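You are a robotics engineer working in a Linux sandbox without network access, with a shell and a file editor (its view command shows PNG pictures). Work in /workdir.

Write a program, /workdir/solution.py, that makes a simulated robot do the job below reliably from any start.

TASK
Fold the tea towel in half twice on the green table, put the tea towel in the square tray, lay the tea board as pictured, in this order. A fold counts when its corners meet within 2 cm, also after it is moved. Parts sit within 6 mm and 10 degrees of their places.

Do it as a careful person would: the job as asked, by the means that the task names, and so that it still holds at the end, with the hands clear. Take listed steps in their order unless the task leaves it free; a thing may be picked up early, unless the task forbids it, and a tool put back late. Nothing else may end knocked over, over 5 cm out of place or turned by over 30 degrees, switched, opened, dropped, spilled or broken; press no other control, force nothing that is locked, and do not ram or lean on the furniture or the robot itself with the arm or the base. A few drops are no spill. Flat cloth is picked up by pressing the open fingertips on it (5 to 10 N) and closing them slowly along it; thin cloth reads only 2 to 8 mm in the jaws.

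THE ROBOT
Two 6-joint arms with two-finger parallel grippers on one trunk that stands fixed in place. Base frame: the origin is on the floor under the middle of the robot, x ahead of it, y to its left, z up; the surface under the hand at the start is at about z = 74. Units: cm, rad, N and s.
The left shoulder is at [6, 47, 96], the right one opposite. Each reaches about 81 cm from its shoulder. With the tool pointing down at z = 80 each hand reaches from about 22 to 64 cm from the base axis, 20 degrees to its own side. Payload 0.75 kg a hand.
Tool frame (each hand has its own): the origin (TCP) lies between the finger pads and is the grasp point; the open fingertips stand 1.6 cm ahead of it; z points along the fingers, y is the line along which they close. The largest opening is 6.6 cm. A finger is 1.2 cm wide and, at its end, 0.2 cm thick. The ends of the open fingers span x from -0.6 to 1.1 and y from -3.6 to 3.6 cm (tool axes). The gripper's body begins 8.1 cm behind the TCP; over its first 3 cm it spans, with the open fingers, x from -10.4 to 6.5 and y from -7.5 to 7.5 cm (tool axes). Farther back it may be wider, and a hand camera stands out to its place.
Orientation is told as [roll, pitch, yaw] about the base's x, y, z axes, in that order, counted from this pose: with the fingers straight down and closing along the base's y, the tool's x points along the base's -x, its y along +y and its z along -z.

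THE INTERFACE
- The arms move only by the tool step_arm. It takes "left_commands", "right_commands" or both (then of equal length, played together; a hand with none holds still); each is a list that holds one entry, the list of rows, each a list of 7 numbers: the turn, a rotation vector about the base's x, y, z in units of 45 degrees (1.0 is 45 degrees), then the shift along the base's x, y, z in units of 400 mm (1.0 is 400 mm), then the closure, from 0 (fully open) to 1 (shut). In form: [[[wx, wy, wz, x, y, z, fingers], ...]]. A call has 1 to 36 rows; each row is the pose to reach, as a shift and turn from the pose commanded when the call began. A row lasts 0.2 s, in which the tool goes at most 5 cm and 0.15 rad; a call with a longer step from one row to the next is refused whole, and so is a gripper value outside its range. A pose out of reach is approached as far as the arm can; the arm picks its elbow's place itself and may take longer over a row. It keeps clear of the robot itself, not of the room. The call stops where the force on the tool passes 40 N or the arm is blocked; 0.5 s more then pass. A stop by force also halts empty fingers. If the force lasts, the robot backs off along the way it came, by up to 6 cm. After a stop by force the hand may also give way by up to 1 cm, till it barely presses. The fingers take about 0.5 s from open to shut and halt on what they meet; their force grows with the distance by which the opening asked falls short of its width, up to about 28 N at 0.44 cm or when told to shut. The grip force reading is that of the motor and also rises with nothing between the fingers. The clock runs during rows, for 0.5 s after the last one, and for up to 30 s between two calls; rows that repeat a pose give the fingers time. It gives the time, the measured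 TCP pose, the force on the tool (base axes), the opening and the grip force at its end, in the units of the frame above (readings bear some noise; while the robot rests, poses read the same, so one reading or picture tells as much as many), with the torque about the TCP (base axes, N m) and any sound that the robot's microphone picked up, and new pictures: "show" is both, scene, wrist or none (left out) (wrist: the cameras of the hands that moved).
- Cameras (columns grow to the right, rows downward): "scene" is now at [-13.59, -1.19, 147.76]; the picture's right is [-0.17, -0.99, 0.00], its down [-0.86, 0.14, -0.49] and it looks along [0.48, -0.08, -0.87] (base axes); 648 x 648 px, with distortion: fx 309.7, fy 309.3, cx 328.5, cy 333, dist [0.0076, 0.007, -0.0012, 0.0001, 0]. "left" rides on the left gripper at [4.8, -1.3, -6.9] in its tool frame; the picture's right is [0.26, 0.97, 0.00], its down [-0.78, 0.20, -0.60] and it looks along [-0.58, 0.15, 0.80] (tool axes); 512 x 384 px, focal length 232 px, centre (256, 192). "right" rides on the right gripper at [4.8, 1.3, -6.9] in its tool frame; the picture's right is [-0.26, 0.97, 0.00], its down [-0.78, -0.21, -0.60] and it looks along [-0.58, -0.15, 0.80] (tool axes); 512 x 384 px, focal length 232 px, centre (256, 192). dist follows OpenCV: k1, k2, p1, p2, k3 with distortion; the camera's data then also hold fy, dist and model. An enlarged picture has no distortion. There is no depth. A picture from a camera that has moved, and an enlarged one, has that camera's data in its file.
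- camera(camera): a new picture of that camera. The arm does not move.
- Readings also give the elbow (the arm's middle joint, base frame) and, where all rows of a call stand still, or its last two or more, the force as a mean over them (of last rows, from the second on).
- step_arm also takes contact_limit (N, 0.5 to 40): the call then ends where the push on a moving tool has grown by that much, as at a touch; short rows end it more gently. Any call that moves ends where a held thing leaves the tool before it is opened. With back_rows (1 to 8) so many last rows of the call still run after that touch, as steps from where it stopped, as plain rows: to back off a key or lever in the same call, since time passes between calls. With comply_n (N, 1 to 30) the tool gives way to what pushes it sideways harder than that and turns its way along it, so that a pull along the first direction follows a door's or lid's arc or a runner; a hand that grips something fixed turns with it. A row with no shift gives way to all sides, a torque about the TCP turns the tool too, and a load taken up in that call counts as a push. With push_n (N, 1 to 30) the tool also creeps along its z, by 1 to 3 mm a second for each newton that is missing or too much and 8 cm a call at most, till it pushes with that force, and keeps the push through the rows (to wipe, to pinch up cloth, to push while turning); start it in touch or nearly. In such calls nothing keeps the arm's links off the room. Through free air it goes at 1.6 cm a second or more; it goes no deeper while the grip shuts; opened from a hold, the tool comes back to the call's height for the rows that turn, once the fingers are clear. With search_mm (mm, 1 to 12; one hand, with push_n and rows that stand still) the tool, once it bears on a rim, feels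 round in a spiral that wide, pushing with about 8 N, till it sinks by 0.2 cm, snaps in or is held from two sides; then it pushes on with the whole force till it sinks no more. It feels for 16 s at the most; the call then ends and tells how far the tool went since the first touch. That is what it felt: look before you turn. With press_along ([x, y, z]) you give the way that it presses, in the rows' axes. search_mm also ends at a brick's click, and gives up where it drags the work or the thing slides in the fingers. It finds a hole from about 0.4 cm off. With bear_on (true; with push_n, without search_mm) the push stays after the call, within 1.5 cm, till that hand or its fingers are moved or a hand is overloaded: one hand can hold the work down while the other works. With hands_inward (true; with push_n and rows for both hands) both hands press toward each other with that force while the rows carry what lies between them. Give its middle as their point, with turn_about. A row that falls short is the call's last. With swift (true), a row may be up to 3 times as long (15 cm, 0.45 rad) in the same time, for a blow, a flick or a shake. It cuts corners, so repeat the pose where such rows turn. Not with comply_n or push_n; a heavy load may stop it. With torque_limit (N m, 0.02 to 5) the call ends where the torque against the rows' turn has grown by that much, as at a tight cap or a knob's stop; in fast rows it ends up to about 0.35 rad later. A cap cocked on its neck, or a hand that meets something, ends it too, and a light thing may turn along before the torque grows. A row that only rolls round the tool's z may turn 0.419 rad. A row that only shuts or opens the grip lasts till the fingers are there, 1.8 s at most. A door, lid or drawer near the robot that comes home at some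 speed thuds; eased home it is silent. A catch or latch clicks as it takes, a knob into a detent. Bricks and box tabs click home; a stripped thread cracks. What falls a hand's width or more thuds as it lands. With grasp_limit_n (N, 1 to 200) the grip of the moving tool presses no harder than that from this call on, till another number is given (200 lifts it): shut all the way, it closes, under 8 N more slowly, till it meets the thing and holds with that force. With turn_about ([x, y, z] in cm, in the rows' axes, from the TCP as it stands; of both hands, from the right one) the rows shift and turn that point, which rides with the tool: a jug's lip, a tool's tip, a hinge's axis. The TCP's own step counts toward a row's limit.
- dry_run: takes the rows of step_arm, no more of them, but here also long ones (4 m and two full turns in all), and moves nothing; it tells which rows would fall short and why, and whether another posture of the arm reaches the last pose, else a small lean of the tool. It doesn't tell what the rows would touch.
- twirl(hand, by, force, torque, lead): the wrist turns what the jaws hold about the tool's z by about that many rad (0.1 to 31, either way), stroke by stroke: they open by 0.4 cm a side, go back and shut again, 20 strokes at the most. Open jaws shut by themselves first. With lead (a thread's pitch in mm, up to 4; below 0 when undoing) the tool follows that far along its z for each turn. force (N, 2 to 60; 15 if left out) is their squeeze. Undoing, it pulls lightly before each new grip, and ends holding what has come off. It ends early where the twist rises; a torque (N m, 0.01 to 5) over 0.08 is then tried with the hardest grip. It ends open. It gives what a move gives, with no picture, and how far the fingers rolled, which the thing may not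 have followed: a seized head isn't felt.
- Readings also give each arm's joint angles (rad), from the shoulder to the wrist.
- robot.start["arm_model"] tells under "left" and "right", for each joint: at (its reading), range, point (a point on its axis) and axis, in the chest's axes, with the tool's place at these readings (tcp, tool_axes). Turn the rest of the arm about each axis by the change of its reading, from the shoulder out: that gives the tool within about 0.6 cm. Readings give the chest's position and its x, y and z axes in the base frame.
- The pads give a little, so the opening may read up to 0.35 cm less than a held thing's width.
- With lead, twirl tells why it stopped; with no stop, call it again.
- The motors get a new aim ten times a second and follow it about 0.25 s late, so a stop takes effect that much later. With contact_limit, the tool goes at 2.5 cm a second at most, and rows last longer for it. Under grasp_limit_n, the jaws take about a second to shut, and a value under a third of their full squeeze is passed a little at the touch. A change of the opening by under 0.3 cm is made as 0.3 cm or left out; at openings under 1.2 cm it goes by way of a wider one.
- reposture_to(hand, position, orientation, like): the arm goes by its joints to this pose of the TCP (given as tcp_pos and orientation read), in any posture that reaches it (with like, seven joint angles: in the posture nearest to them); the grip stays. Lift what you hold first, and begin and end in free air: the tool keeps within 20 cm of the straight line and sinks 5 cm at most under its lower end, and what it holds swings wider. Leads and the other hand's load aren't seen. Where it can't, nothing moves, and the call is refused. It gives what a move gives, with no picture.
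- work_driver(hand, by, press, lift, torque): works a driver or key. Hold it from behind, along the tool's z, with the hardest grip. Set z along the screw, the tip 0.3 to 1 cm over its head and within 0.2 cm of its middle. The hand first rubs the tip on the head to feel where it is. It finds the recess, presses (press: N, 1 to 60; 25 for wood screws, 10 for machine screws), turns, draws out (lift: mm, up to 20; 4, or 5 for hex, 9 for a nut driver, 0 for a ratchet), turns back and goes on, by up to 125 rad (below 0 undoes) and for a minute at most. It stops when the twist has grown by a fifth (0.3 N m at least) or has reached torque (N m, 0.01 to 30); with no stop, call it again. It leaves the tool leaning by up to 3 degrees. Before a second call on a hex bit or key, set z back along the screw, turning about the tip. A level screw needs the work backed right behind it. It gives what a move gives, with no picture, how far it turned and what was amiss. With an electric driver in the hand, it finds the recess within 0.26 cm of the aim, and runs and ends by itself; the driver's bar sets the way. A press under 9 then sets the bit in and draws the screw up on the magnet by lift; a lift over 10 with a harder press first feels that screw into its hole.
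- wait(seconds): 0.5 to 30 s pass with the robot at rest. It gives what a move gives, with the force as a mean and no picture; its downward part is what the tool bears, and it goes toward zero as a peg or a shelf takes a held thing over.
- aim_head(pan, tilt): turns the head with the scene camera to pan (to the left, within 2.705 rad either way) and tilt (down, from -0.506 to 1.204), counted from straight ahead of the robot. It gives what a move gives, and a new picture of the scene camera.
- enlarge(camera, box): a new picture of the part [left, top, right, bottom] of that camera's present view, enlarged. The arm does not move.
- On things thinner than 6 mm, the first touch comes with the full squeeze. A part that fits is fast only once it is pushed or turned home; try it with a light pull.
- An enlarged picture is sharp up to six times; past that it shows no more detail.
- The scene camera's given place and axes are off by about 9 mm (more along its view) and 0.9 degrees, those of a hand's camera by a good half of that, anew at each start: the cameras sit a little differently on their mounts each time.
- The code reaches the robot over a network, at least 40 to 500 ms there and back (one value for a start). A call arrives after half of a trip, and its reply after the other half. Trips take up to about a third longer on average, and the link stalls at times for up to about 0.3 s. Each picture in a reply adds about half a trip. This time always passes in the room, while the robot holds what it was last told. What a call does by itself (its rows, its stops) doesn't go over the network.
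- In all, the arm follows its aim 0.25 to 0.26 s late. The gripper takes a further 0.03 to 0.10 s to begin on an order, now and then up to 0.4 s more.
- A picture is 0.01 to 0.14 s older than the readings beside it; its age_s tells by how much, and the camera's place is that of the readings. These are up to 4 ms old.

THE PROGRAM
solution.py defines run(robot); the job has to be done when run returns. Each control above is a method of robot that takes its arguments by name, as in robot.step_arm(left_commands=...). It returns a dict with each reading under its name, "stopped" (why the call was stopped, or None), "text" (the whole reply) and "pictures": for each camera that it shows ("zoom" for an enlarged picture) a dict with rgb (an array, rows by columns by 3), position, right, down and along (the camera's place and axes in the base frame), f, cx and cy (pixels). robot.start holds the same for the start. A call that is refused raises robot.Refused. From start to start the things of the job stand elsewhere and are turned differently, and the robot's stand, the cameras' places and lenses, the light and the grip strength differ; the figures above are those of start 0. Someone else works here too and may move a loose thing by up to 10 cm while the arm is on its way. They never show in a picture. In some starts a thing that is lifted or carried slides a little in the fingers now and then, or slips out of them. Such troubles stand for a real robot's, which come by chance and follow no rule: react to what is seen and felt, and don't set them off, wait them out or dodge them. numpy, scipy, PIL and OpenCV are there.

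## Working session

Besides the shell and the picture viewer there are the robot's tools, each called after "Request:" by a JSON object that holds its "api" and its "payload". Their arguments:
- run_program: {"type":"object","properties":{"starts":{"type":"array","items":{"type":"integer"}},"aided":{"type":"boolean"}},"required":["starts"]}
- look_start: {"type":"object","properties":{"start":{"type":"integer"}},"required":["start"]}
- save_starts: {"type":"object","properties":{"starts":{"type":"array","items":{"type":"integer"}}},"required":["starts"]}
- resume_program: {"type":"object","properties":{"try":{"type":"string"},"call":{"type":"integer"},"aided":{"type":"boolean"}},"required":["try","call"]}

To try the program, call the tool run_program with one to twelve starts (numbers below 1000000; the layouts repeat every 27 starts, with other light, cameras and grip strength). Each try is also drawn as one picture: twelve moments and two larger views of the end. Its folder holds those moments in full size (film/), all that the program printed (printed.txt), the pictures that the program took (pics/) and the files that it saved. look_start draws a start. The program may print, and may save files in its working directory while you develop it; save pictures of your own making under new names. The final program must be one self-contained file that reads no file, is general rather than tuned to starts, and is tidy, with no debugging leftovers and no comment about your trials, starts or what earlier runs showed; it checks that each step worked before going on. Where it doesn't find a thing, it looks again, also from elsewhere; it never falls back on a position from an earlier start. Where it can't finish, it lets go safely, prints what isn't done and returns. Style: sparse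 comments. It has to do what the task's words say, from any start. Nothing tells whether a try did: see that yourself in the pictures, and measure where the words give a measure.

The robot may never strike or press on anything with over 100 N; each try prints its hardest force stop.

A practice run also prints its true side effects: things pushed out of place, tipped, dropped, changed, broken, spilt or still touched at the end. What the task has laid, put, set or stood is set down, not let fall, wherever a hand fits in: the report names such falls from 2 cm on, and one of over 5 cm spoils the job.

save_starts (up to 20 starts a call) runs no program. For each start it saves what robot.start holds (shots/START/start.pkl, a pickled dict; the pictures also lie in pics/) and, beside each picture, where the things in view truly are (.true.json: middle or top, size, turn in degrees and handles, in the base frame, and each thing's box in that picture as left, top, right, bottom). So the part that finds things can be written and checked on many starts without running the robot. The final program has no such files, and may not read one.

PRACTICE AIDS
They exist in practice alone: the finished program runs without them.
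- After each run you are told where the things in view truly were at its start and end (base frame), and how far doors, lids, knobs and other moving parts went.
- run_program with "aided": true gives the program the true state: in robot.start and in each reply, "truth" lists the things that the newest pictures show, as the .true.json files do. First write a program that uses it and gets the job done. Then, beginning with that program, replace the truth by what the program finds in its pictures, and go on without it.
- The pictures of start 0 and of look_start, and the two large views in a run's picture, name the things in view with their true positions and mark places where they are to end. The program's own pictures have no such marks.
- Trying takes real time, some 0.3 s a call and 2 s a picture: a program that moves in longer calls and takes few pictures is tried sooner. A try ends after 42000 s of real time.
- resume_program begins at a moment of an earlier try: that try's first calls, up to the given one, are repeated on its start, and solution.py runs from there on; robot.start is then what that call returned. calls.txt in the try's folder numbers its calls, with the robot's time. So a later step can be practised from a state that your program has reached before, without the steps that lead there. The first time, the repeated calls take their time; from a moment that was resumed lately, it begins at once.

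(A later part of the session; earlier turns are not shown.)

```bash
cd /workdir && sed -n 1,400p src/h_folder.py
```

```text
# ---------------------------------------------------------------- handling the towel

PAD = np.array([0.5, 0.0, TIP])
SIDE = {"left": 1, "right": -1}
AHEAD = np.array([1.0, 0.0])
PRESSING = {"press_along": [0, 0, -1]}
PITCHES = np.radians([0, 12, 22, 30, 36, 42, 48, 54, -12, -22, -30])
DRIFT = 0.6
INSET = 3.6
V = {"flap": 2.8, "narrow": 4.9, "depth": 2.0, "flat": 1.2, "apart": 0.5, "bias": 0.6,
     "flap2": 5.3, "narrow2": 4.6, "depth2": 2.4, "lateral": 0.0, "square": 1}
RIDGE_INSET = 1.9
SCOOP_PITCH, SCOOP_ROLL, SCOOP_JAWS = 0.75, 1.45, 3.8
TWIST = 1.9


def touching(point, axes):
    return point - axes @ PAD, axes


def holding(hand, xy, height, yaw, lean=np.zeros(2)):
    """The pose with the fingertips at a point, leant along a vector and as much farther out as the reach needs."""
    point = at(xy, TABLE + height)
    leans = lean + np.arange(0, 1.3, 0.01)[:, None] * heading(bearing(hand, point))
    fingers = at(unit(leans) * np.sin(norm(leans))[:, None], -np.cos(norm(leans)))
    stretch = norm(point - (HAND_LENGTH + TIP) * fingers - SHOULDER[hand])
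    lean = leans[np.argmin(np.maximum(stretch - 2 * norm(leans), 56.6))]
    return touching(point, tool(yaw, norm(lean), angle_of(lean)))


def clamping(xy, height, yaw, pitch, roll):
    """The pose with the shut fingertips at a point, pointing along the yaw and rolled about themselves."""
    axes = tool(yaw, pitch, yaw) @ rz(roll)
    return at(xy, TABLE + height) - TIP * axes[:, 2], axes


def hand_gap(step):
    left, right = (position + gripper_points(4.0)[0] @ axes.T for position, axes in step.values())
    return cdist(left, right).min()


def inward_lean(span):
    """How far two hands have to lean toward each other to pinch a span apart without touching."""
    return np.clip(1.0 - 0.034 * span, 0.25, 0.75)


def blend(first, last, part):
    return first + part * (last - first)


@dataclass
class Grip:
    """A place to pinch the cloth. The fingers close across the yaw and lean along it."""
    xy: np.ndarray
    yaw: float
    pitch: float = 0.0
    tilt: float = 0.0
    floor: float = TABLE
    roll: float = 0.0

    def pose(self, height=0.0):
        axes = turn(self.tilt * at(heading(self.yaw), 0.0)) @ tool(self.yaw, self.pitch, self.yaw) @ rz(self.roll)
        return touching(at(self.xy, self.floor + height + 0.6 * abs(np.sin(self.pitch))), axes)

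    @property
    def lean(self):
        return self.pitch * heading(self.yaw)

    def moved(self, shift):
        return replace(self, xy=self.xy + shift)

    def inside(self, hand, depth):
        """The place of a finger in the arch that this grip has raised, some way inside the border."""
        return self.xy + (depth - RIDGE_INSET) * heading(self.yaw) - 0.2 * SIDE[hand] * left_of(heading(self.yaw))

    def scooping(self, hand, depth, width):
        """This grip rolled over its far finger, which then lies on the table in line with the arch."""
        rolled = replace(self, roll=-SIDE[hand] * SCOOP_ROLL)
        middle = at(self.inside(hand, depth), TABLE - 0.3) + rolled.pose()[1] @ (PAD - [0, SIDE[hand] * width / 2, TIP])
        return replace(rolled, xy=middle[:2], floor=middle[2])


def poses(grips, height=0.0):
    return {hand: grip.pose(height) for hand, grip in grips.items()}


def together(left, right, gap=2.8):
    """Join the costed grips of two hands into pairs that keep clear of each other, the best first."""
    pairs = sorted(((a + b, {"left": one, "right": two}) for a, one in left for b, two in right), key=lambda pair: pair[0])
    return (pair for pair in pairs if hand_gap(poses(pair[1])) > gap)


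class Folder:
    """Spreads the towel, folds it twice and lays it in the tray."""

    def __init__(self, rig, scene, porter):
        self.rig, self.scene, self.porter = rig, scene, porter
        self.place = scene.folding_place()
        self.home = self.place - 2.3 * AHEAD
        elbow_room = np.array([self.place[0] - 7, max(self.place[1], -5), 0])
        self.zone = within(at(self.place, 0.0), FOLDING_SIZE, MAP.xy) | within(elbow_room, np.array([22, 30]), MAP.xy)
        self.room = self.free = self.edge = None

    def prepare(self, area=False):
        """Look over the table, clear the folding place and see how the towel lies."""
        self.scene.survey()
        self.porter.clear(self.zone | area)
        self.map_room()
        if not self.scene.towel.any():
            raise Trouble("the towel is not in sight")
        outline = MAP.outline(self.scene.towel)
        return self.look(outline, floor=self.scene.floor(outline.mean(0)))

    def map_room(self):
        heights = self.scene.heights(towel=0)
        self.room = Room(heights)
        self.free = MAP.distance_to((heights > TABLE) | ~self.scene.ground)
        self.edge = self.scene.front_edge(self.place[1])

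    def crowding(self, middle, size):
        """What it costs to let the towel cover a rectangle that comes near other things or the table's edge."""
        return 5 * max(0, 1.5 - self.free[within(at(middle, 0.0), np.array(size), MAP.xy)].min()) ** 2

    def look(self, points, margin=3.0, floor=TABLE):
        view = self.rig.look("scene", at(points, floor), margin)
        middle = (np.min(points, 0) + np.max(points, 0)) / 2
        return Cloth(view, middle, floor, grown(self.scene.pixels_of_things(view), 3), self.scene.ground)

    def effort(self, steps, opening=4.0, apart=2.4, twist=1.0):
        """What a series of poses of one or both hands costs; infinite if one is blocked or out of reach."""
        worst = max(strain(hand, *pose, twist) for step in steps for hand, pose in step.items())
        if worst > 1:
            return np.inf
        spare = min(self.room.spare(*pose, opening) for step in steps for pose in step.values())
        gap = min(hand_gap(step) for step in steps) if len(steps[0]) == 2 else np.inf
        if spare < 0.1 or gap < apart:
            return np.inf
        return 1.5 * worst ** 2 + 3 * max(0, 1 - spare) + 0.5 * max(0, 4 - gap)

    def grips_at(self, hand, xy, yaw, turns=(0.0,), pitches=PITCHES, tilt=0.0, floor=TABLE):
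        """The ways to pinch at a point with their costs, the best first."""
        grips = [(Grip(xy, yaw + turned, pitch, tilt, floor), 1.5 * abs(turned) + abs(pitch)) for turned in turns for pitch in pitches]
        ways = [(cost + self.effort([{hand: grip.pose()}]), grip) for grip, cost in grips]
        return sorted((way for way in ways if way[0] < np.inf), key=lambda way: way[0])

    def follow(self, steps, **options):
        """Go through poses; tells whether that went undisturbed."""
        return not self.rig.move({hand: [(*step[hand], None) for step in steps] for hand in steps[0]}, **options)

    def lift(self, steps):
        """Go through poses after a pinch. The first one takes the pressure off, so that the others are met."""
        return self.follow(steps[:1], speed=1.5) and self.follow(steps[1:], speed=2.5, spin=0.09)

    def tips(self, hand):
        position, axes = self.rig.pose(hand)
        return position + axes @ PAD

    def holds(self, hand):
        return self.rig.closure[hand] == 1 and 0.08 < self.rig.opening(hand) < 2.0

    def hover(self, grips, width):
        near = all(norm(self.rig.position(hand) - grip.pose()[0]) < 8 for hand, grip in grips.items())
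        self.rig.move({hand: [(*grip.pose(height), width) for height in (15, 4)[near:]] for hand, grip in grips.items()})

    def press(self, grips, push):
        """Bring the fingertips down on the cloth; tells whether nothing was in the way."""
        aims = {hand: replace(grip, xy=grip.xy - DRIFT * heading(bearing(hand, grip.xy))) for hand, grip in grips.items()}
        if not all(self.follow([poses(aims, height)], rows=2) for height in (2, 0.7)):
            return False
        self.rig.move({hand: [(None, None, None)] for hand in grips}, rows=5, push_n=push, **PRESSING)
        return all(self.tips(hand)[2] < grip.floor + 2.6 for hand, grip in grips.items())

    def press_true(self, grips, push):
        """Press on the cloth, again with a better aim if the fingertips came down beside their places."""
        rig, aims = self.rig, dict(grips)
        for left in (2, 1, 0):
            if not self.press(aims, push):
                return False
            misses = {hand: self.tips(hand)[:2] - grips[hand].xy for hand in aims}
            aims = {hand: replace(aim, xy=aim.xy - 0.8 * misses[hand]) for hand, aim in aims.items()
                    if np.hypot(misses[hand] @ left_of(heading(aim.yaw)), 0.5 * misses[hand] @ heading(aim.yaw)) > 0.22}
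            if not aims or not left:
                return True
            self.follow([{hand: (rig.position(hand) + 3 * UP, rig.axes(hand)) for hand in aims}], rows=2)

    def gather(self, grips, narrow):
        """Press the open fingertips on the cloth and close them part way; gives the grips on the arch that this raises."""
        rig = self.rig
        self.hover(grips, JAW)
        if not self.press_true(grips, 6.0):
            return None
        before = {hand: self.tips(hand)[:2] for hand in grips}
        rig.move({hand: [(None, None, narrow)] for hand in grips}, rows=5, push_n=6.0, grasp_limit_n=200, **PRESSING)
        return {hand: replace(grip, xy=grip.xy + self.tips(hand)[:2] - before[hand]) for hand, grip in grips.items()}

    def pinch(self, grips, width, least=0.08, attempts=3):
        """Press the open fingertips on the cloth and close them, till they hold at least some thickness."""
        rig = self.rig
        self.hover(grips, width)
        empty = grips
        for attempt in range(attempts):
            if not self.press(empty, 6.0 + attempt):
                return False
            for _ in range(3):
                if not rig.move({hand: [(None, None, 0.0)] for hand in empty}, rows=int(2 + 1.2 * width), push_n=6.0 + attempt, grasp_limit_n=200, **PRESSING):
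                    break
            empty = {hand: grip for hand, grip in empty.items() if not self.holds(hand) or rig.opening(hand) < least}
            if not empty:
                break
            rig.move({hand: [(rig.position(hand) + 3 * UP, None, None), (None, None, width + 0.4 * (attempt + 1))]
                      for hand in empty}, rows=2)
        return not empty

    def release(self, hands, width=3.0, sweep=np.zeros(2)):
        """Open the fingers, moving by sweep meanwhile, and take the hands away."""
        rig = self.rig
        dips = {hand: width / 2 * abs(rig.axes(hand)[2, 1]) for hand in hands}
        rig.move({hand: [(rig.position(hand) + at(sweep, dips[hand]), None, width)] for hand in hands}, rows=4)
        self.leave(hands)

    def unpinch(self, sweep):
        """Open the fingers while they press on the cloth and sweep on, which irons out what they held."""
        rig = self.rig
        ends = {hand: rig.position(hand) + at(sweep, 0.0) for hand in HANDS}
        low = [hand for hand in HANDS if self.tips(hand)[2] < TABLE + 2
               and self.room.spare(ends[hand] - (self.tips(hand)[2] - TABLE - 0.5) * UP, rig.axes(hand), 4.0) > 0.3]
        if len(low) < 2:
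            rig.move({hand: [(None, None, 3.0)] for hand in HANDS if hand not in low}, rows=4)
        if low:
            rig.move({hand: [(None, None, None)] for hand in low}, rows=4, push_n=3.0, **PRESSING)
            rig.move({hand: [(ends[hand] + (rig.position(hand) - ends[hand]) * UP, None, 4.0)] for hand in low},
                     rows=6, push_n=3.0, **PRESSING)
        self.leave(HANDS)

    def leave(self, hands):
        rig = self.rig
        rig.move({hand: [(rig.position(hand) + 3 * UP - 3 * rig.axes(hand)[:, 2], None, None)] for hand in hands}, rows=2)
        rig.park()

    def put_down(self):
        """Lay down whatever the hands still hold, on the folding place."""
        rig = self.rig
        hands = [hand for hand in HANDS if self.holds(hand)]
        if len(hands) == 1 and self.tips(hands[0])[2] > TABLE + 8:
            rig.park([other(hands[0])])
            return self.trail(hands[0])
        if hands:
            rig.move({hand: [(rig.position(hand) - max(self.tips(hand)[2] - TABLE - 2, 0) * UP, None, None)]
                      for hand in hands}, speed=2.5)
        return self.release(HANDS)

    # ------------------------------------------------------------ spreading

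    def fetch(self, cloth):
        """Press on the crumpled towel and slide it to where both hands reach all round it."""
        goal = np.array([self.place[0] + 1, np.clip(0, self.place[1] - 5, self.place[1] + 5)])
        ways = [(cost + self.effort([{hand: replace(grip, xy=goal).pose()}]), hand, grip) for hand in HANDS
                for cost, grip in self.grips_at(hand, cloth.middle, bearing(hand, cloth.middle), (0.0, -0.3, 0.3))[:4]]
        cost, hand, grip = min(ways, key=lambda way: way[0], default=(np.inf,) * 3)
        if cost == np.inf or norm(goal - cloth.middle) < 4:
            return False
        self.hover({hand: grip}, JAW)
        if self.press({hand: grip}, 3.0):
            self.rig.go(hand, at(goal - cloth.middle, 0.0) + self.rig.position(hand), speed=1.0, push_n=3.0, **PRESSING)
        self.leave([hand])
        return True

    def trail(self, hand):
        """Let the towel hang from one hand and draw it out across the folding place."""
        yaw = bearing(hand, self.place)
        lift = [{hand: holding(hand, blend(self.tips(hand)[:2], self.place, 0.7), 33, yaw)}]
        strokes = [[{hand: holding(hand, self.place + along * direction, height, yaw)}
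                    for along, height in ((-12, 38), (-12, 38), (-9, 29), (-1, 19), (7, 9), (11, 4), (11, 1.5))]
                   for direction in heading(np.arange(0.4, 6.3, np.pi / 4))]
        if self.follow(lift, speed=3):
            self.follow(min(strokes, key=self.effort), speed=2.2)
        self.release([hand])

    def spread_by_one(self, cloth, attempt):
        """Draw the towel out by a corner, or by what looks most like one."""
        ways = []
        for index, bend, match in cloth.tips:
            xy = cloth.outline[index] + (4.5 if match > 0.9 else 2.5) * left_of(cloth.tangents[index])
            for hand in HANDS:
                for cost, grip in self.grips_at(hand, xy, bearing(hand, xy), (0.0, -0.6, 0.6))[:1]:
                    ways.append((0.1 * cost - match - 0.1 * bend - 0.3 * (match > 0.9), hand, grip))
        if not ways:
            raise Trouble("the towel is out of reach")
        _, hand, grip = sorted(ways, key=lambda way: way[0])[attempt % 3 % len(ways)]
        if self.pinch({hand: grip}, 3.6):
            above = holding(hand, blend(grip.xy, cloth.middle, 0.6), 18, grip.yaw, grip.lean)
            self.follow([{hand: grip.pose(4)}, {hand: above}], speed=2.5)
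        self.put_down()

    def hanging(self, ahead, height, span, tilt=0.0):
        """Both hands holding the towel across the folding place, some way ahead of its middle."""
        return {hand: holding(hand, self.place + [ahead, side * span / 2], height, -side * np.pi / 2,
                              [tilt, -side * inward_lean(span)]) for hand, side in SIDE.items()}

    def lifting(self, grips, middle):
        """From the pinches up to where the towel hangs free, across the folding place."""
        centre = (grips["left"].xy + grips["right"].xy) / 2
        chord = grips["left"].xy - grips["right"].xy
        span, spin = norm(chord) - 0.6, wrap(np.pi / 2 - angle_of(chord))
        steps = [poses(grips, 3)]
        for xy, height, part in ((blend(centre, middle, 0.3), 10, 0.05), (blend(centre, middle, 0.7), 18, 0.2),
                                 (blend(middle, self.place, 0.2), 24, 0.4), (blend(middle, self.place, 0.5), 28, 0.6),
                                 (blend(middle, self.place, 0.8), 30, 0.8), (self.place, 30, 1.0)):
            across = heading(angle_of(chord) + part * spin)
            steps.append({})
            for hand, side in SIDE.items():
                grip = grips[hand]
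                yaw = grip.yaw + part * (spin + wrap(-side * np.pi / 2 - spin - grip.yaw))
                lean = blend(grip.lean, -side * inward_lean(span) * across, min(1, 2 * part))
                steps[-1][hand] = holding(hand, xy + side * span / 2 * across, height, yaw, lean)
        return steps

    def raised(self, step):
        """A step with each hand lifted a little where it would touch something."""
        rises = np.arange(0, 3.6, 0.5)
        return {hand: (position + next((rise for rise in rises if self.room.spare(position + rise * UP, axes, 3.0) > 0.3), 0) * UP, axes)
                for hand, (position, axes) in step.items()}

    def laying(self, span, sense):
        """The cost and the poses of a stroke that lays the hanging towel down, as long as the hands reach.

        Coming down, the hands point onward and go back a little, so that the hem does not get under the towel.
        """
        drop = TOWEL - INSET - 1.7
        parts = np.array([0, 0, 0.04, 0.17, 0.35, 0.58, 0.78, 0.9, 1.03, 1.02, 0.96])
        heights = (drop + 5, drop + 5, drop + 2.8, drop, drop - 3.7, drop - 8.2, 10.5, 7.5, 4.2, 2.2, 0.9)
        tilts = sense * np.array([0, 0, 0, 0, 0, 0.15, 0.35, 0.55, 0.7, 0.65, 0.1])
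        edge = self.edge - self.place[0]
        ends = sense * np.array([-17, 9.3])
        best = np.inf, None
        for shift, share in product((0, 1.5, 3, 4.5, 7, 10), (1.0, 0.5)):
            first, last = np.maximum(ends - shift, np.minimum(ends, edge + (0.5 if sense > 0 else 8.5)))
            level = [self.hanging(ahead, height, span, tilt)
                     for ahead, height, tilt in zip(blend(first, last, parts), heights, share * tilts)]
            steps = list(map(self.raised, level))
            cost = self.effort(steps, 3.0) + 0.2 * shift + 0.6 * (np.ptp(ends) - abs(last - first)) + 3 * (1 - share)
            cost += 0.6 * sum(steps[-1][hand][0][2] - level[-1][hand][0][2] for hand in HANDS)
            best = (cost, steps) if cost < best[0] else best
            if best[0] < 0.2 * shift + 1.5:
                break
        return best

    def plan_spreading(self, cloth, flip=False, crosswise=0.0):
        """The best way to lift the towel with both hands: the grips, the sense of the stroke, whether it is taut."""
        @cache
        def ways(hand, index, sector):
            xy = cloth.outline[index] + INSET * left_of(cloth.tangents[index])
            return self.grips_at(hand, xy, sector * 0.05, (0.0, -0.25, 0.25, -0.5, 0.5))[:16]

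        strokes = {sense: self.laying(18.0, sense)[0] + 2.5 * (sense < 0) for sense in (1, -1)}
        best, plan = -np.inf, None
        for worth, first, second, taut in islice(cloth.pairs(crosswise), 120):
            if worth < best + 2:
                break
            along = angle_of(cloth.outline[second] - cloth.outline[first])
            yaws = along + np.clip(wrap(angle_of(cloth.tangents[[first, second]]) - along), -0.5, 0.5) + [0, np.pi]
            for side, hands in ((1, HANDS[::-1]), (-1, HANDS)):
                if side * np.sin(along) < -0.35:
                    continue
                sense = -side if flip else side
                choices = {hand: ways(hand, index, round(yaw / 0.05)) for hand, index, yaw in zip(hands, (first, second), yaws)}
                for cost, grips in islice(together(**choices), 3):
                    cost += self.effort(self.lifting(grips, cloth.middle), 0.5) + strokes[sense] - min(strokes.values())
                    if worth - cost > best:
                        best, plan = worth - cost, (grips, sense, taut)
        return plan

    def span(self):
        return norm(self.tips("left") - self.tips("right"))

    def stretch(self):
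        """Draw the hands apart till the cloth between them holds them back."""
        span = self.span()
        while span < 23 and all(map(self.holds, HANDS)):
            before = span
            stopped = not self.follow([self.hanging(0, 30, span + 2)], rows=3)
            span = self.span()
            if stopped or span < before + 1.0:
                return span - 1.0
        return span

    def spread_by_two(self, cloth, grips, sense, taut):
        """Lift the towel with both hands and lay it down in one stroke that smooths it."""
        if self.pinch(grips, 3.4) and self.lift(self.lifting(grips, cloth.middle)):
            _, stroke = self.laying(self.span() if taut else self.stretch(), sense)
            if stroke and all(map(self.holds, HANDS)) and self.follow(stroke, speed=2.2):
                return self.unpinch(3.0 * sense * AHEAD)
        return self.put_down()

    def touches(self, hand, xy, floor=TABLE):
        """The ways to press a fingertip on a point with their costs, the best first."""
        return self.grips_at(hand, xy, bearing(hand, xy), (0.0, -0.4, 0.4, -0.8, 0.8), floor=floor)
```

```bash
cd /workdir && sed -n 400,772p src/h_folder.py
```

```text
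    def slide(self, grips, shifts):
        """Press fingertips on the cloth and slide each through its shifts."""
        rig = self.rig
        self.hover(grips, 0.8)
        if self.press(grips, 3.0):
            ways = {hand: rig.position(hand) + at(np.atleast_2d(shifts[hand]), 0.0) for hand in grips}
            speed = np.clip(max(np.abs(shift).max() for shift in shifts.values()) / 10, 0.5, 1.2)
            rig.move({hand: [(point, None, None) for point in way] for hand, way in ways.items()},
                     speed=speed, push_n=3.0, **PRESSING)
        self.leave(list(grips))

    def smooth(self, cloth, tried):
        """Pull the ends of a side apart that lie too near to each other; tells whether there is such a side."""
        ends = cloth.ends.copy()
        ends[cloth.ears] = cloth.corners[cloth.ears]
        points = ends + (2.2 + 2 * np.isin(range(4), cloth.ears))[:, None] * unit(cloth.middle - ends)
        touches = [{hand: self.touches(hand, point)[:12] for hand in HANDS} for point in points]
        plans = []
        for first, second in permutations(range(4), 2):
            slack = TOWEL - min(norm(ends[first] - ends[second]), norm(cloth.corners[first] - cloth.corners[second]) + 0.2)
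            outward, side = unit(points[first] - points[second]), frozenset((first, second))
            if (first - second) % 2 == 0 or not 1.25 + 0.25 * bool(cloth.ears) < slack < tried.get(side, np.inf) - 0.3:
                continue
            for cost, grips in islice(together(touches[first]["left"], touches[second]["right"], 4.0), int(outward[1] > -0.5)):
                shifts = {hand: sense * (slack / 2 + 1.3) * outward for hand, sense in SIDE.items()}
                plans.append((0.3 * cost - slack, side, slack, grips, shifts))
            for hand in HANDS if slack > 1.5 else ():
                for cost, grip in touches[first][hand][:1]:
                    plans.append((6 + 0.3 * cost - 0.5 * (outward @ AHEAD), side, slack, {hand: grip}, {hand: min(slack + 1, 6) * outward}))
        for _, side, slack, grips, shifts in sorted(plans, key=lambda plan: plan[0]):
            if self.effort([{hand: replace(grip, xy=grip.xy + 0.6 * shifts[hand]).pose() for hand, grip in grips.items()}], 0.8) < np.inf:
                tried[side] = slack
                self.slide(grips, shifts)
                return True
        return False

    def rub(self, cloth, ear):
        """Roll out a corner that is turned over on top, while the other hand holds the towel down."""
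        corner = cloth.corners[ear]
        outward, lack = unit(corner - cloth.middle), norm(cloth.outline - corner).min()
        shift = (2 * lack + 1) * outward
        plans = []
        for hand, turned in product(HANDS, (0.0, -0.3, 0.3)):
            start, pin = corner - (2 * lack - 0.3) * outward, corner - 25 * heading(angle_of(outward) + turned)
            ways = {hand: [(cost + self.effort([{hand: replace(grip, xy=start + 0.7 * shift).pose()}], 0.8), grip)
                           for cost, grip in self.touches(hand, start)[:25]], other(hand): self.touches(other(hand), pin)[:12]}
            plans += [(cost + 3 * abs(turned), hand, grips) for cost, grips in islice(together(**ways, gap=4.0), 1) if cost < np.inf]
        for _, hand, grips in sorted(plans, key=lambda plan: plan[0])[:1]:
            self.slide(grips, {hand: shift, other(hand): np.zeros(2)})
        return bool(plans)

    def cure(self, cloth, tried):
        """Do something against the flaws of the open towel; tells whether anything was left to try."""
        if self.smooth(cloth, tried):
            return True
        for ear in cloth.ears:
            if ear not in tried and "comb" not in tried:
                tried[ear] = 0
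                if self.rub(cloth, ear):
                    return True
        if "comb" in tried or not self.comb(cloth):
            return False
        tried.clear()
        tried["comb"] = 0
        return True

    def drag(self, points, shifts):
        """Slide the whole towel by a point for each hand; tells whether the hands reach that."""
        def reachable(hand, point, way):
            ways = [(cost + self.effort([{hand: replace(grip, xy=point + shift).pose()} for shift in way], 0.8), grip)
                    for cost, grip in self.touches(hand, point)[:25]]
            return [way for way in ways if way[0] < np.inf]

        for _, grips in islice(together(*map(reachable, HANDS, points, shifts)), 1):
            self.slide(grips, dict(zip(HANDS, shifts)))
            return True
        return False

    def swivel(self, cloth, sense):
        """Give the towel a quarter turn on the spot."""
        for share in (0.72, 0.6, 0.5):
            arms = share * (cloth.corners[[3, 1] if sense > 0 else [0, 2]] - cloth.middle)
            angles = angle_of(arms)[:, None] + sense * np.linspace(0, np.pi / 2, 6)[1:]
            if self.drag(cloth.middle + arms, norm(arms)[:, None, None] * heading(angles) - arms[:, None]):
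                return True
        return False

    def comb(self, cloth):
        """Slide a hem out over the table's edge and back: the edge turns out a corner that is tucked under."""
        if not cloth.ears or min(cloth.ears) > 1 and not self.swivel(cloth, 1 if 3 in cloth.ears else -1):
            return False
        if min(cloth.ears) > 1:
            cloth = self.prepare()
        near, far = cloth.corners[:2], cloth.corners[:1:-1]
        way = min(max(x + 3.8 - self.scene.front_edge(y) for x, y in near[[k for k in cloth.ears if k < 2] or [0, 1]]), 16)
        sides = [blend(near, near[::-1], 0.15), blend(far, far[::-1], 0.15)]
        if any(self.drag(blend(*sides, part), [[-way * AHEAD]] * 2) for part in (0.25, 0.35, 0.45)):
            cloth = self.prepare()
            far = cloth.outline[[np.argmax(cloth.outline @ [1, side]) for side in (1, -1)]]
            self.drag(far + 5 * unit(cloth.middle - far), [[(self.place[0] + 9.7 - far[:, 0].mean() + 3.5) * AHEAD]] * 2)
        return True

    def lies_flat(self, cloth, leniency):
        if cloth.area < 0.9 * TOWEL ** 2 or cloth.ears and leniency < 2:
            return False
        _, stray, lack = cloth.flaws(TOWEL, TOWEL)
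        slack = TOWEL - sum(norm(points - np.roll(points, 1, 0)) for points in (cloth.ends, cloth.corners)) / 2
        return slack.max() < 1.3 * leniency and stray < 1.2 * leniency and lack < 1.3 * leniency

    def retrieve(self, cloth):
        """Take the towel back out of the tray."""
        floor = TRAY_FLOOR
        ways = [way for part in (0.0, 0.25) for point in blend(cloth.middle, cloth.corners, part)
                for way in self.grips_at("left", point, bearing("left", point), (0.0, -0.6, 0.6), floor=floor)[:1]]
        if not ways:
            raise Trouble("the towel is out of reach")
        grip = min(ways, key=lambda way: way[0])[1]
        if self.pinch({"left": grip}, 3.6):
            self.lift([{"left": grip.pose(3)}, {"left": holding("left", grip.xy, 30, grip.yaw, grip.lean)}])
        self.put_down()

    def spread(self):
        cloth = self.prepare()
        for _ in range(3):
            if within(self.scene.tray, TRAY_SIZE, cloth.middle):
                self.retrieve(cloth)
                cloth = self.prepare()
        if cloth.area < 0.6 * TOWEL ** 2 and self.fetch(cloth):
            cloth = self.prepare()
        for attempt in range(10):
            tried = {}
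            for _ in range(7):
                if self.lies_flat(cloth, 1 + 0.1 * attempt) or not cloth.is_open or not self.cure(cloth, tried):
                    break
                cloth = self.prepare()
            if self.lies_flat(cloth, 1.35 + 0.1 * attempt):
                return cloth
            plan = self.plan_spreading(cloth, bool(cloth.ears) and "comb" in tried, 8.0 * np.clip(attempt - 1, 0, 2))
            if plan:
                self.spread_by_two(cloth, *plan)
            else:
                self.spread_by_one(cloth, attempt)
            cloth = self.prepare()
        raise Trouble("the towel could not be spread")

    # ------------------------------------------------------------ folding

    def halving(self, grips, span, strip, far, bow, tilt):
        """Lift the towel by its middle line, turn that till one hand is ahead and lay both halves down to its left."""
        near = other(far)
        centre, chord = (grips[near].xy + grips[far].xy) / 2, grips[far].xy - grips[near].xy

        def step(xy, height, part, back=0.0):
            yaw = blend(angle_of(chord), 0.0, part)
            return {hand: holding(hand, xy + SIDE[hand] * SIDE[far] * span / 2 * heading(yaw), height, yaw,
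                                  blend(grips[hand].lean, bow * (hand == near) * heading(yaw), part) + [0, back])
                    for hand in HANDS}

        start = strip + [0, 14.5]
        lift = [step(centre, height, 0) for height in (3, 10, 16.5)]
        lift += [step(blend(centre, start, part), 16.5, part) for part in (*np.linspace(0.1, 1, 10), 1, 1)]
        stroke = ((13, 14.5, 0), (3.5, 10.2, 0.2), (-1, 6.4, 0.6), (-5, 3, 1), (-6.1, 1.0, 1))
        return lift, [step(strip + [0, y], height, 1, share * tilt) for y, height, share in stroke]

    def plan_halving(self, cloth, far):
        middles, across = cloth.middle_line()
        ways = {hand: self.grips_at(hand, middle + 1.9 * SIDE[hand] * across + (0.25 - 0.15 * SIDE[far] + V["lateral"] * (hand != far)) * left_of(across),
                                    angle_of(-SIDE[far] * across)) for hand, middle in zip(HANDS, middles)}
        plans = [(np.inf,) * 3]
        for cost, grips in islice(together(**ways), 1):
            for ahead, aside in product((-2, 0, 2), np.arange(-8, 12.1, 2)):
                strip = self.home + [ahead, aside]
                later = np.mean([min(self.plan_turning(strip + [0, miss] - SQUARE[[0, 3, 2, 1]] * [28, -14.3])[0], 20)
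                                 for miss in (-1, 1.5)])
                later += self.crowding(strip + [0, 3], (TOWEL, 20)) + 0.05 * abs(aside) + 0.1 * abs(ahead)
                for bow, tilt in product((0.4, 0.15), (0.6, 0.2)):
                    lift, lay = self.halving(grips, TOWEL - 3.5, strip, far, bow, tilt)
                    upright = sum(0.6 - min(axes[1, 2], 0.6) for _, axes in lay[-1].values())
                    plans.append((cost + self.effort(lift + lay, 3.0) + later - bow + 1.5 * upright, grips, (strip, far, bow, tilt)))
        return min(plans, key=lambda plan: plan[0])

    def fold_once(self, cloth):
        cost, grips, way = self.plan_halving(cloth, "right")
        if cost > 16:
            cost, grips, way = min((cost, grips, way), self.plan_halving(cloth, "left"), key=lambda plan: plan[0])
        if cost < np.inf and self.pinch(grips, 3.6):
            lift, lay = self.halving(grips, self.span() + 0.6, *way)
            if self.lift(lift) and self.follow(lay, speed=1.8):
                return self.release(HANDS, 3.0, np.array([0, -1.3]))
        return self.put_down()

    def scoop_effort(self, grips, run=np.zeros(2)):
        steps = [{hand: grip.moved(shift).scooping(hand, depth, SCOOP_JAWS).pose() for hand, grip in grips.items()}
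                 for shift, depth in ((0, -1.5), (0, 2.2), (run, 2.2))]
        return self.effort(steps, SCOOP_JAWS, 1.0, TWIST)

    def enter(self, arches, depth):
        """Slide a finger along the table into the mouth of each arch; tells whether nothing was in the way."""
        rig = self.rig
        outside, inside = ({hand: arch.scooping(hand, way, SCOOP_JAWS) for hand, arch in arches.items()} for way in (-1.5, depth))
        self.hover(outside, SCOOP_JAWS)
        if not self.press_true(outside, 3.0):
            return False
        rig.move({hand: [(at(grip.pose()[0], rig.position(hand)[2]), None, None)] for hand, grip in inside.items()},
                 rows=7, push_n=2.0, **PRESSING)
        return self.follow([poses(inside, 0.3)], rows=2)

    def clamp(self, arches, depth, layers):
        """Close the upper fingers on the lower ones; gives where they hold, if they hold so many layers."""
        rig = self.rig
        rig.move({hand: [(*arch.scooping(hand, depth, 0.0).pose(0.4), 0.0)] for hand, arch in arches.items()}, rows=8, grasp_limit_n=200)
        if all(0.035 + 0.073 * layers < rig.opening(hand) < 0.7 for hand in arches):
            return {hand: (rig.position(hand) + TIP * rig.axes(hand)[:, 2])[:2] for hand in arches}
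        return None

    def withdraw(self, hands, slope):
        """Draw the fingers back out from under the cloth."""
        rig = self.rig
        rig.move({hand: [(rig.position(hand) + 0.4 * UP, None, 1.4)] for hand in hands}, rows=2)
        rig.move({hand: [(rig.position(hand) + 4 * at(-unit(rig.axes(hand)[:2, 2]), slope), None, None)] for hand in hands}, rows=5)
        self.leave(hands)

    @staticmethod
    def mirrored(point, corners):
        """Where a point near the near end comes to lie when that end is laid on the far one."""
        near_left, near_right, far_right, far_left = corners
        near, far = unit(near_right - near_left), unit(far_right - far_left)
        return far_left + ((point - near_left) @ near) * far - ((point - near_left) @ left_of(near)) * left_of(far)

    def turning(self, grips, starts, corners):
        """Turn the near end over like a page, with the hands a little farther apart and their other sides up."""
        ends = {hand: self.mirrored(start, corners) + [-V["bias"], SIDE[hand] * V["apart"]] for hand, start in starts.items()}
        spins = {hand: wrap(angle_of(self.mirrored(starts[hand] + heading(grip.yaw), corners) - self.mirrored(starts[hand], corners)) - grip.yaw)
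                 for hand, grip in grips.items()}
        top = norm(ends["left"] - starts["left"]) / 2 - 1.2
        return [{hand: clamping(blend(starts[hand], ends[hand], part), height, grip.yaw + spins[hand] * part,
                                blend(grip.pitch, V["flat"], level), -SIDE[hand] * roll) for hand, grip in grips.items()}
                for part, height, level, roll in ((0.08, 2.8, 0.1, 1.6), (0.28, 6.5, 0.7, 2.2), (0.48, top, 1, 3.1), (0.68, top - 0.7, 1, 3.7),
                                                  (0.87, 6.0, 0.6, 4.0), (0.96, 3.4, 0.3, 4.15), (1, 1.6, 0.1, 4.2))]

    def plan_turning(self, corners):
        """The cost of the second fold, its grips halfway along the borders, and the way from there to the near end."""
        middles = (corners[:2] + corners[:1:-1]) / 2
        near = corners[:2].mean(0) - middles.mean(0)
        across, run = left_of(unit(near)), near - V["flap"] * unit(near)
        plans = []
        for more, skew in product((0.0, 0.1, 0.2), (0.08, 0.2, 0.32)):
            grips = {hand: Grip(middle + side * RIDGE_INSET * across, angle_of(side * across) - skew * (side > 0),
                                SCOOP_PITCH - 0.05 + side * (0.05 - more)) for (hand, side), middle in zip(SIDE.items(), middles)}
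            starts = {hand: grip.inside(hand, V["depth"]) + run for hand, grip in grips.items()}
            cost = self.effort([poses(grips)], JAW, 1.0, TWIST) + self.scoop_effort(grips, run)
            cost += self.effort(self.turning(grips, starts, corners), 1.0, twist=TWIST)
            plans.append((cost + 10 * more + 6 * skew, grips, run))
            if cost < 2:
                break
        return min(plans, key=lambda plan: plan[0])

    def fold_again(self, cloth):
        """Get a finger under both layers on each side, run it along to the near end, clamp that and lay it on the far one."""
        corners = np.array([*cloth.end(-1), *cloth.end(1)[::-1]])
        cost, grips, run = self.plan_turning(corners)
        if cost == np.inf:
            return self.porter.clear(within(at(corners[2:].mean(0), 0.0), np.array([24, 50]), MAP.xy))
        arches = self.gather(grips, V["narrow"])
        if not (arches and self.follow([poses(arches, 3.5)], rows=3) and self.enter(arches, V["depth"])):
            return self.release(HANDS, SCOOP_JAWS)
        arches = {hand: arch.moved(run) for hand, arch in arches.items()}
        self.follow([{hand: arch.scooping(hand, V["depth"], SCOOP_JAWS).pose(0.3) for hand, arch in arches.items()}], speed=0.8)
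        starts = self.clamp(arches, V["depth"], 2)
        if starts:
            cloth = self.look(corners)
            for end, outward in ((corners[:2], unit(run)), (corners[2:], -unit(run))):
                end += cloth.beyond(end.mean(0), outward) * outward
            *steps, last = self.turning(grips, starts, corners)
            if not (self.follow(steps, speed=1.8, spin=0.11) and self.follow([last], rows=4)):
                return self.put_down()
        return self.withdraw(HANDS, 0.35)

    def square_up(self, cloth):
        """Stretch the diagonal that makes the halves come to lie evenly on each other."""
        pair = cloth.ends[[3, 1]]
        outward, slack = unit(pair[0] - pair[1]), TOWEL * np.sqrt(2) - norm(pair[0] - pair[1])
        if norm(pair[0] - pair[1]) > norm(cloth.ends[0] - cloth.ends[2]) + 0.6:
            return False
        both = np.array([outward, -outward])
        return any(self.drag(pair - inset * both, (slack / 2 + 1.0) * both[:, None]) for inset in (3, 5, 7))

    # ------------------------------------------------------------ into the tray

    def carrying(self, grip, start, middle, spin, aside, stroke):
        """Lift the folded towel by its border, turn it and draw it out in the tray."""
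        def step(xy, height, yaw):
            ways = [clamping(xy, height, yaw, pitch, -SCOOP_ROLL) for pitch in np.arange(*np.minimum([0.5 + 0.05 * height, 0.5 + 0.1 * height], [0.75, 1.35]), 0.05)]
            return {"left": min(ways, key=lambda pose: max(strain("left", *pose, TWIST), 0.5))}

        trailing = heading(angle_of(middle - start) + spin + aside)
        end = self.scene.tray[:2] - rz(spin)[:2, :2] @ (middle - start)
        lift = [step(blend(start, middle, part), height, grip.yaw) for part, height in ((0.1, 3), (0.7, 10), (1.0, 21))]
        way = (stroke, stroke, stroke, 0.68 * stroke, 0.45 * stroke, 0.21 * stroke, 1.4, 0)
        heights = (21, 21, 15, 11.3, 8.5, 5.3, 3.0, 1.5)
        return lift, [step(end + back * trailing, height, grip.yaw + spin) for back, height in zip(way, heights)]

    def plan_carrying(self, corners):
        """The cost and the grip of taking the folded towel next to its corners, and the way to lay it in the tray."""
        across = unit(corners[1] - corners[0])
        middle = corners[0] + TOWEL / 4 * across - 6.7 * left_of(across)
        grips = [(Grip(corners[0] + RIDGE_INSET * across - V["flap2"] * left_of(across), angle_of(across) + skew, pitch), 5 * skew - 3 * pitch)
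                 for pitch in (0.75, 0.65, 0.55, 0.45) for skew in (0.0, 0.15, 0.3)]
        cost, grip = min(((self.scoop_effort({"left": grip}) + cost, grip) for grip, cost in grips), key=lambda way: way[0])
        plans = []
        for spin, aside, stroke in product(np.arange(-0.3, 1.8, 0.12), (0.0, -0.3, 0.3), (18, 15, 12)):
            way = middle, spin, aside, stroke
            lift, lay = self.carrying(grip, grip.inside("left", V["depth2"]), *way)
            fit = 1.5 * np.sin(2 * (angle_of(across) + spin - self.scene.tray[2])) ** 4 + 2 * abs(aside) + 0.2 * (18 - stroke) + 0.3 * abs(spin)
            plans.append((cost + fit + self.effort(lift + lay, 1.4, twist=TWIST), grip, way))
        return min(plans, key=lambda plan: plan[0])

    def to_tray(self, cloth):
        """While the right hand holds an arch up, the left one takes all four layers; it lays them in the tray."""
        left, right = corners = cloth.end(1)
        cost, grip, way = self.plan_carrying(corners)
        helpers = self.grips_at("right", grip.xy + 2.4 * heading(grip.yaw), angle_of(left - right), (0.0, -0.15, 0.15), PITCHES[4:8])
        if cost == np.inf or not helpers:
            return self.porter.clear(within(at(left, 0.0), np.array([28, 50]), MAP.xy))
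        helper = helpers[0][1]
        arch = self.gather({"right": helper}, V["narrow2"])
        if not arch:
            return self.leave(["right"])
        ahead = left_of(unit(right - left))
        arches = {"left": grip.moved(((arch["right"].xy - helper.xy) @ ahead) * ahead)}
        inside = self.enter(arches, V["depth2"])
        self.follow([poses(arch, 4)], rows=3)
        start = inside and self.clamp(arches, V["depth2"], 4)
        if start:
            self.rig.park(["right"])
            lift, lay = self.carrying(grip, start["left"], *way)
            if not (self.follow(lift + lay[:2], speed=2.2, spin=0.09) and self.follow(lay[2:], speed=1.8)):
                return self.put_down()
        return self.withdraw(["left"], 0.7)

    # ------------------------------------------------------------ all in turn

    def stage(self, cloth):
        """How far the towel is: 1 folded once, 2 folded twice, 3 in the tray; 0 if it is not folded neatly."""
        try:
            sides, stray, lack = cloth.flaws(TOWEL / 2, TOWEL / 2)
        except Trouble:
            return 0
        if stray > 1.5 or lack > 1.9 or cloth.evenness() < 0.0:
            return 0
        if np.abs(sides - [0, TOWEL / 2, 0, TOWEL / 2]).max() < 1.6:
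            return 1
        if np.abs(sides).max() < 2.2:
            return 2 + within(self.scene.tray, TRAY_SIZE - 13, cloth.middle)
        return 0

    def fold_and_stow(self):
        """Do one step after the other, look after each, and begin anew where the folds are not neat."""
        for _ in range(4):
            cloth = self.spread()
            if V["square"] and self.square_up(cloth):
                cloth = self.prepare()
            self.fold_once(cloth)
            for _ in range(7):
                cloth = self.prepare()
                stage = self.stage(cloth)
                if stage == 3:
                    return
                if not stage:
                    break
                (self.fold_again if stage == 1 else self.to_tray)(cloth)
        raise Trouble("the towel could not be folded neatly and put in the tray")
```

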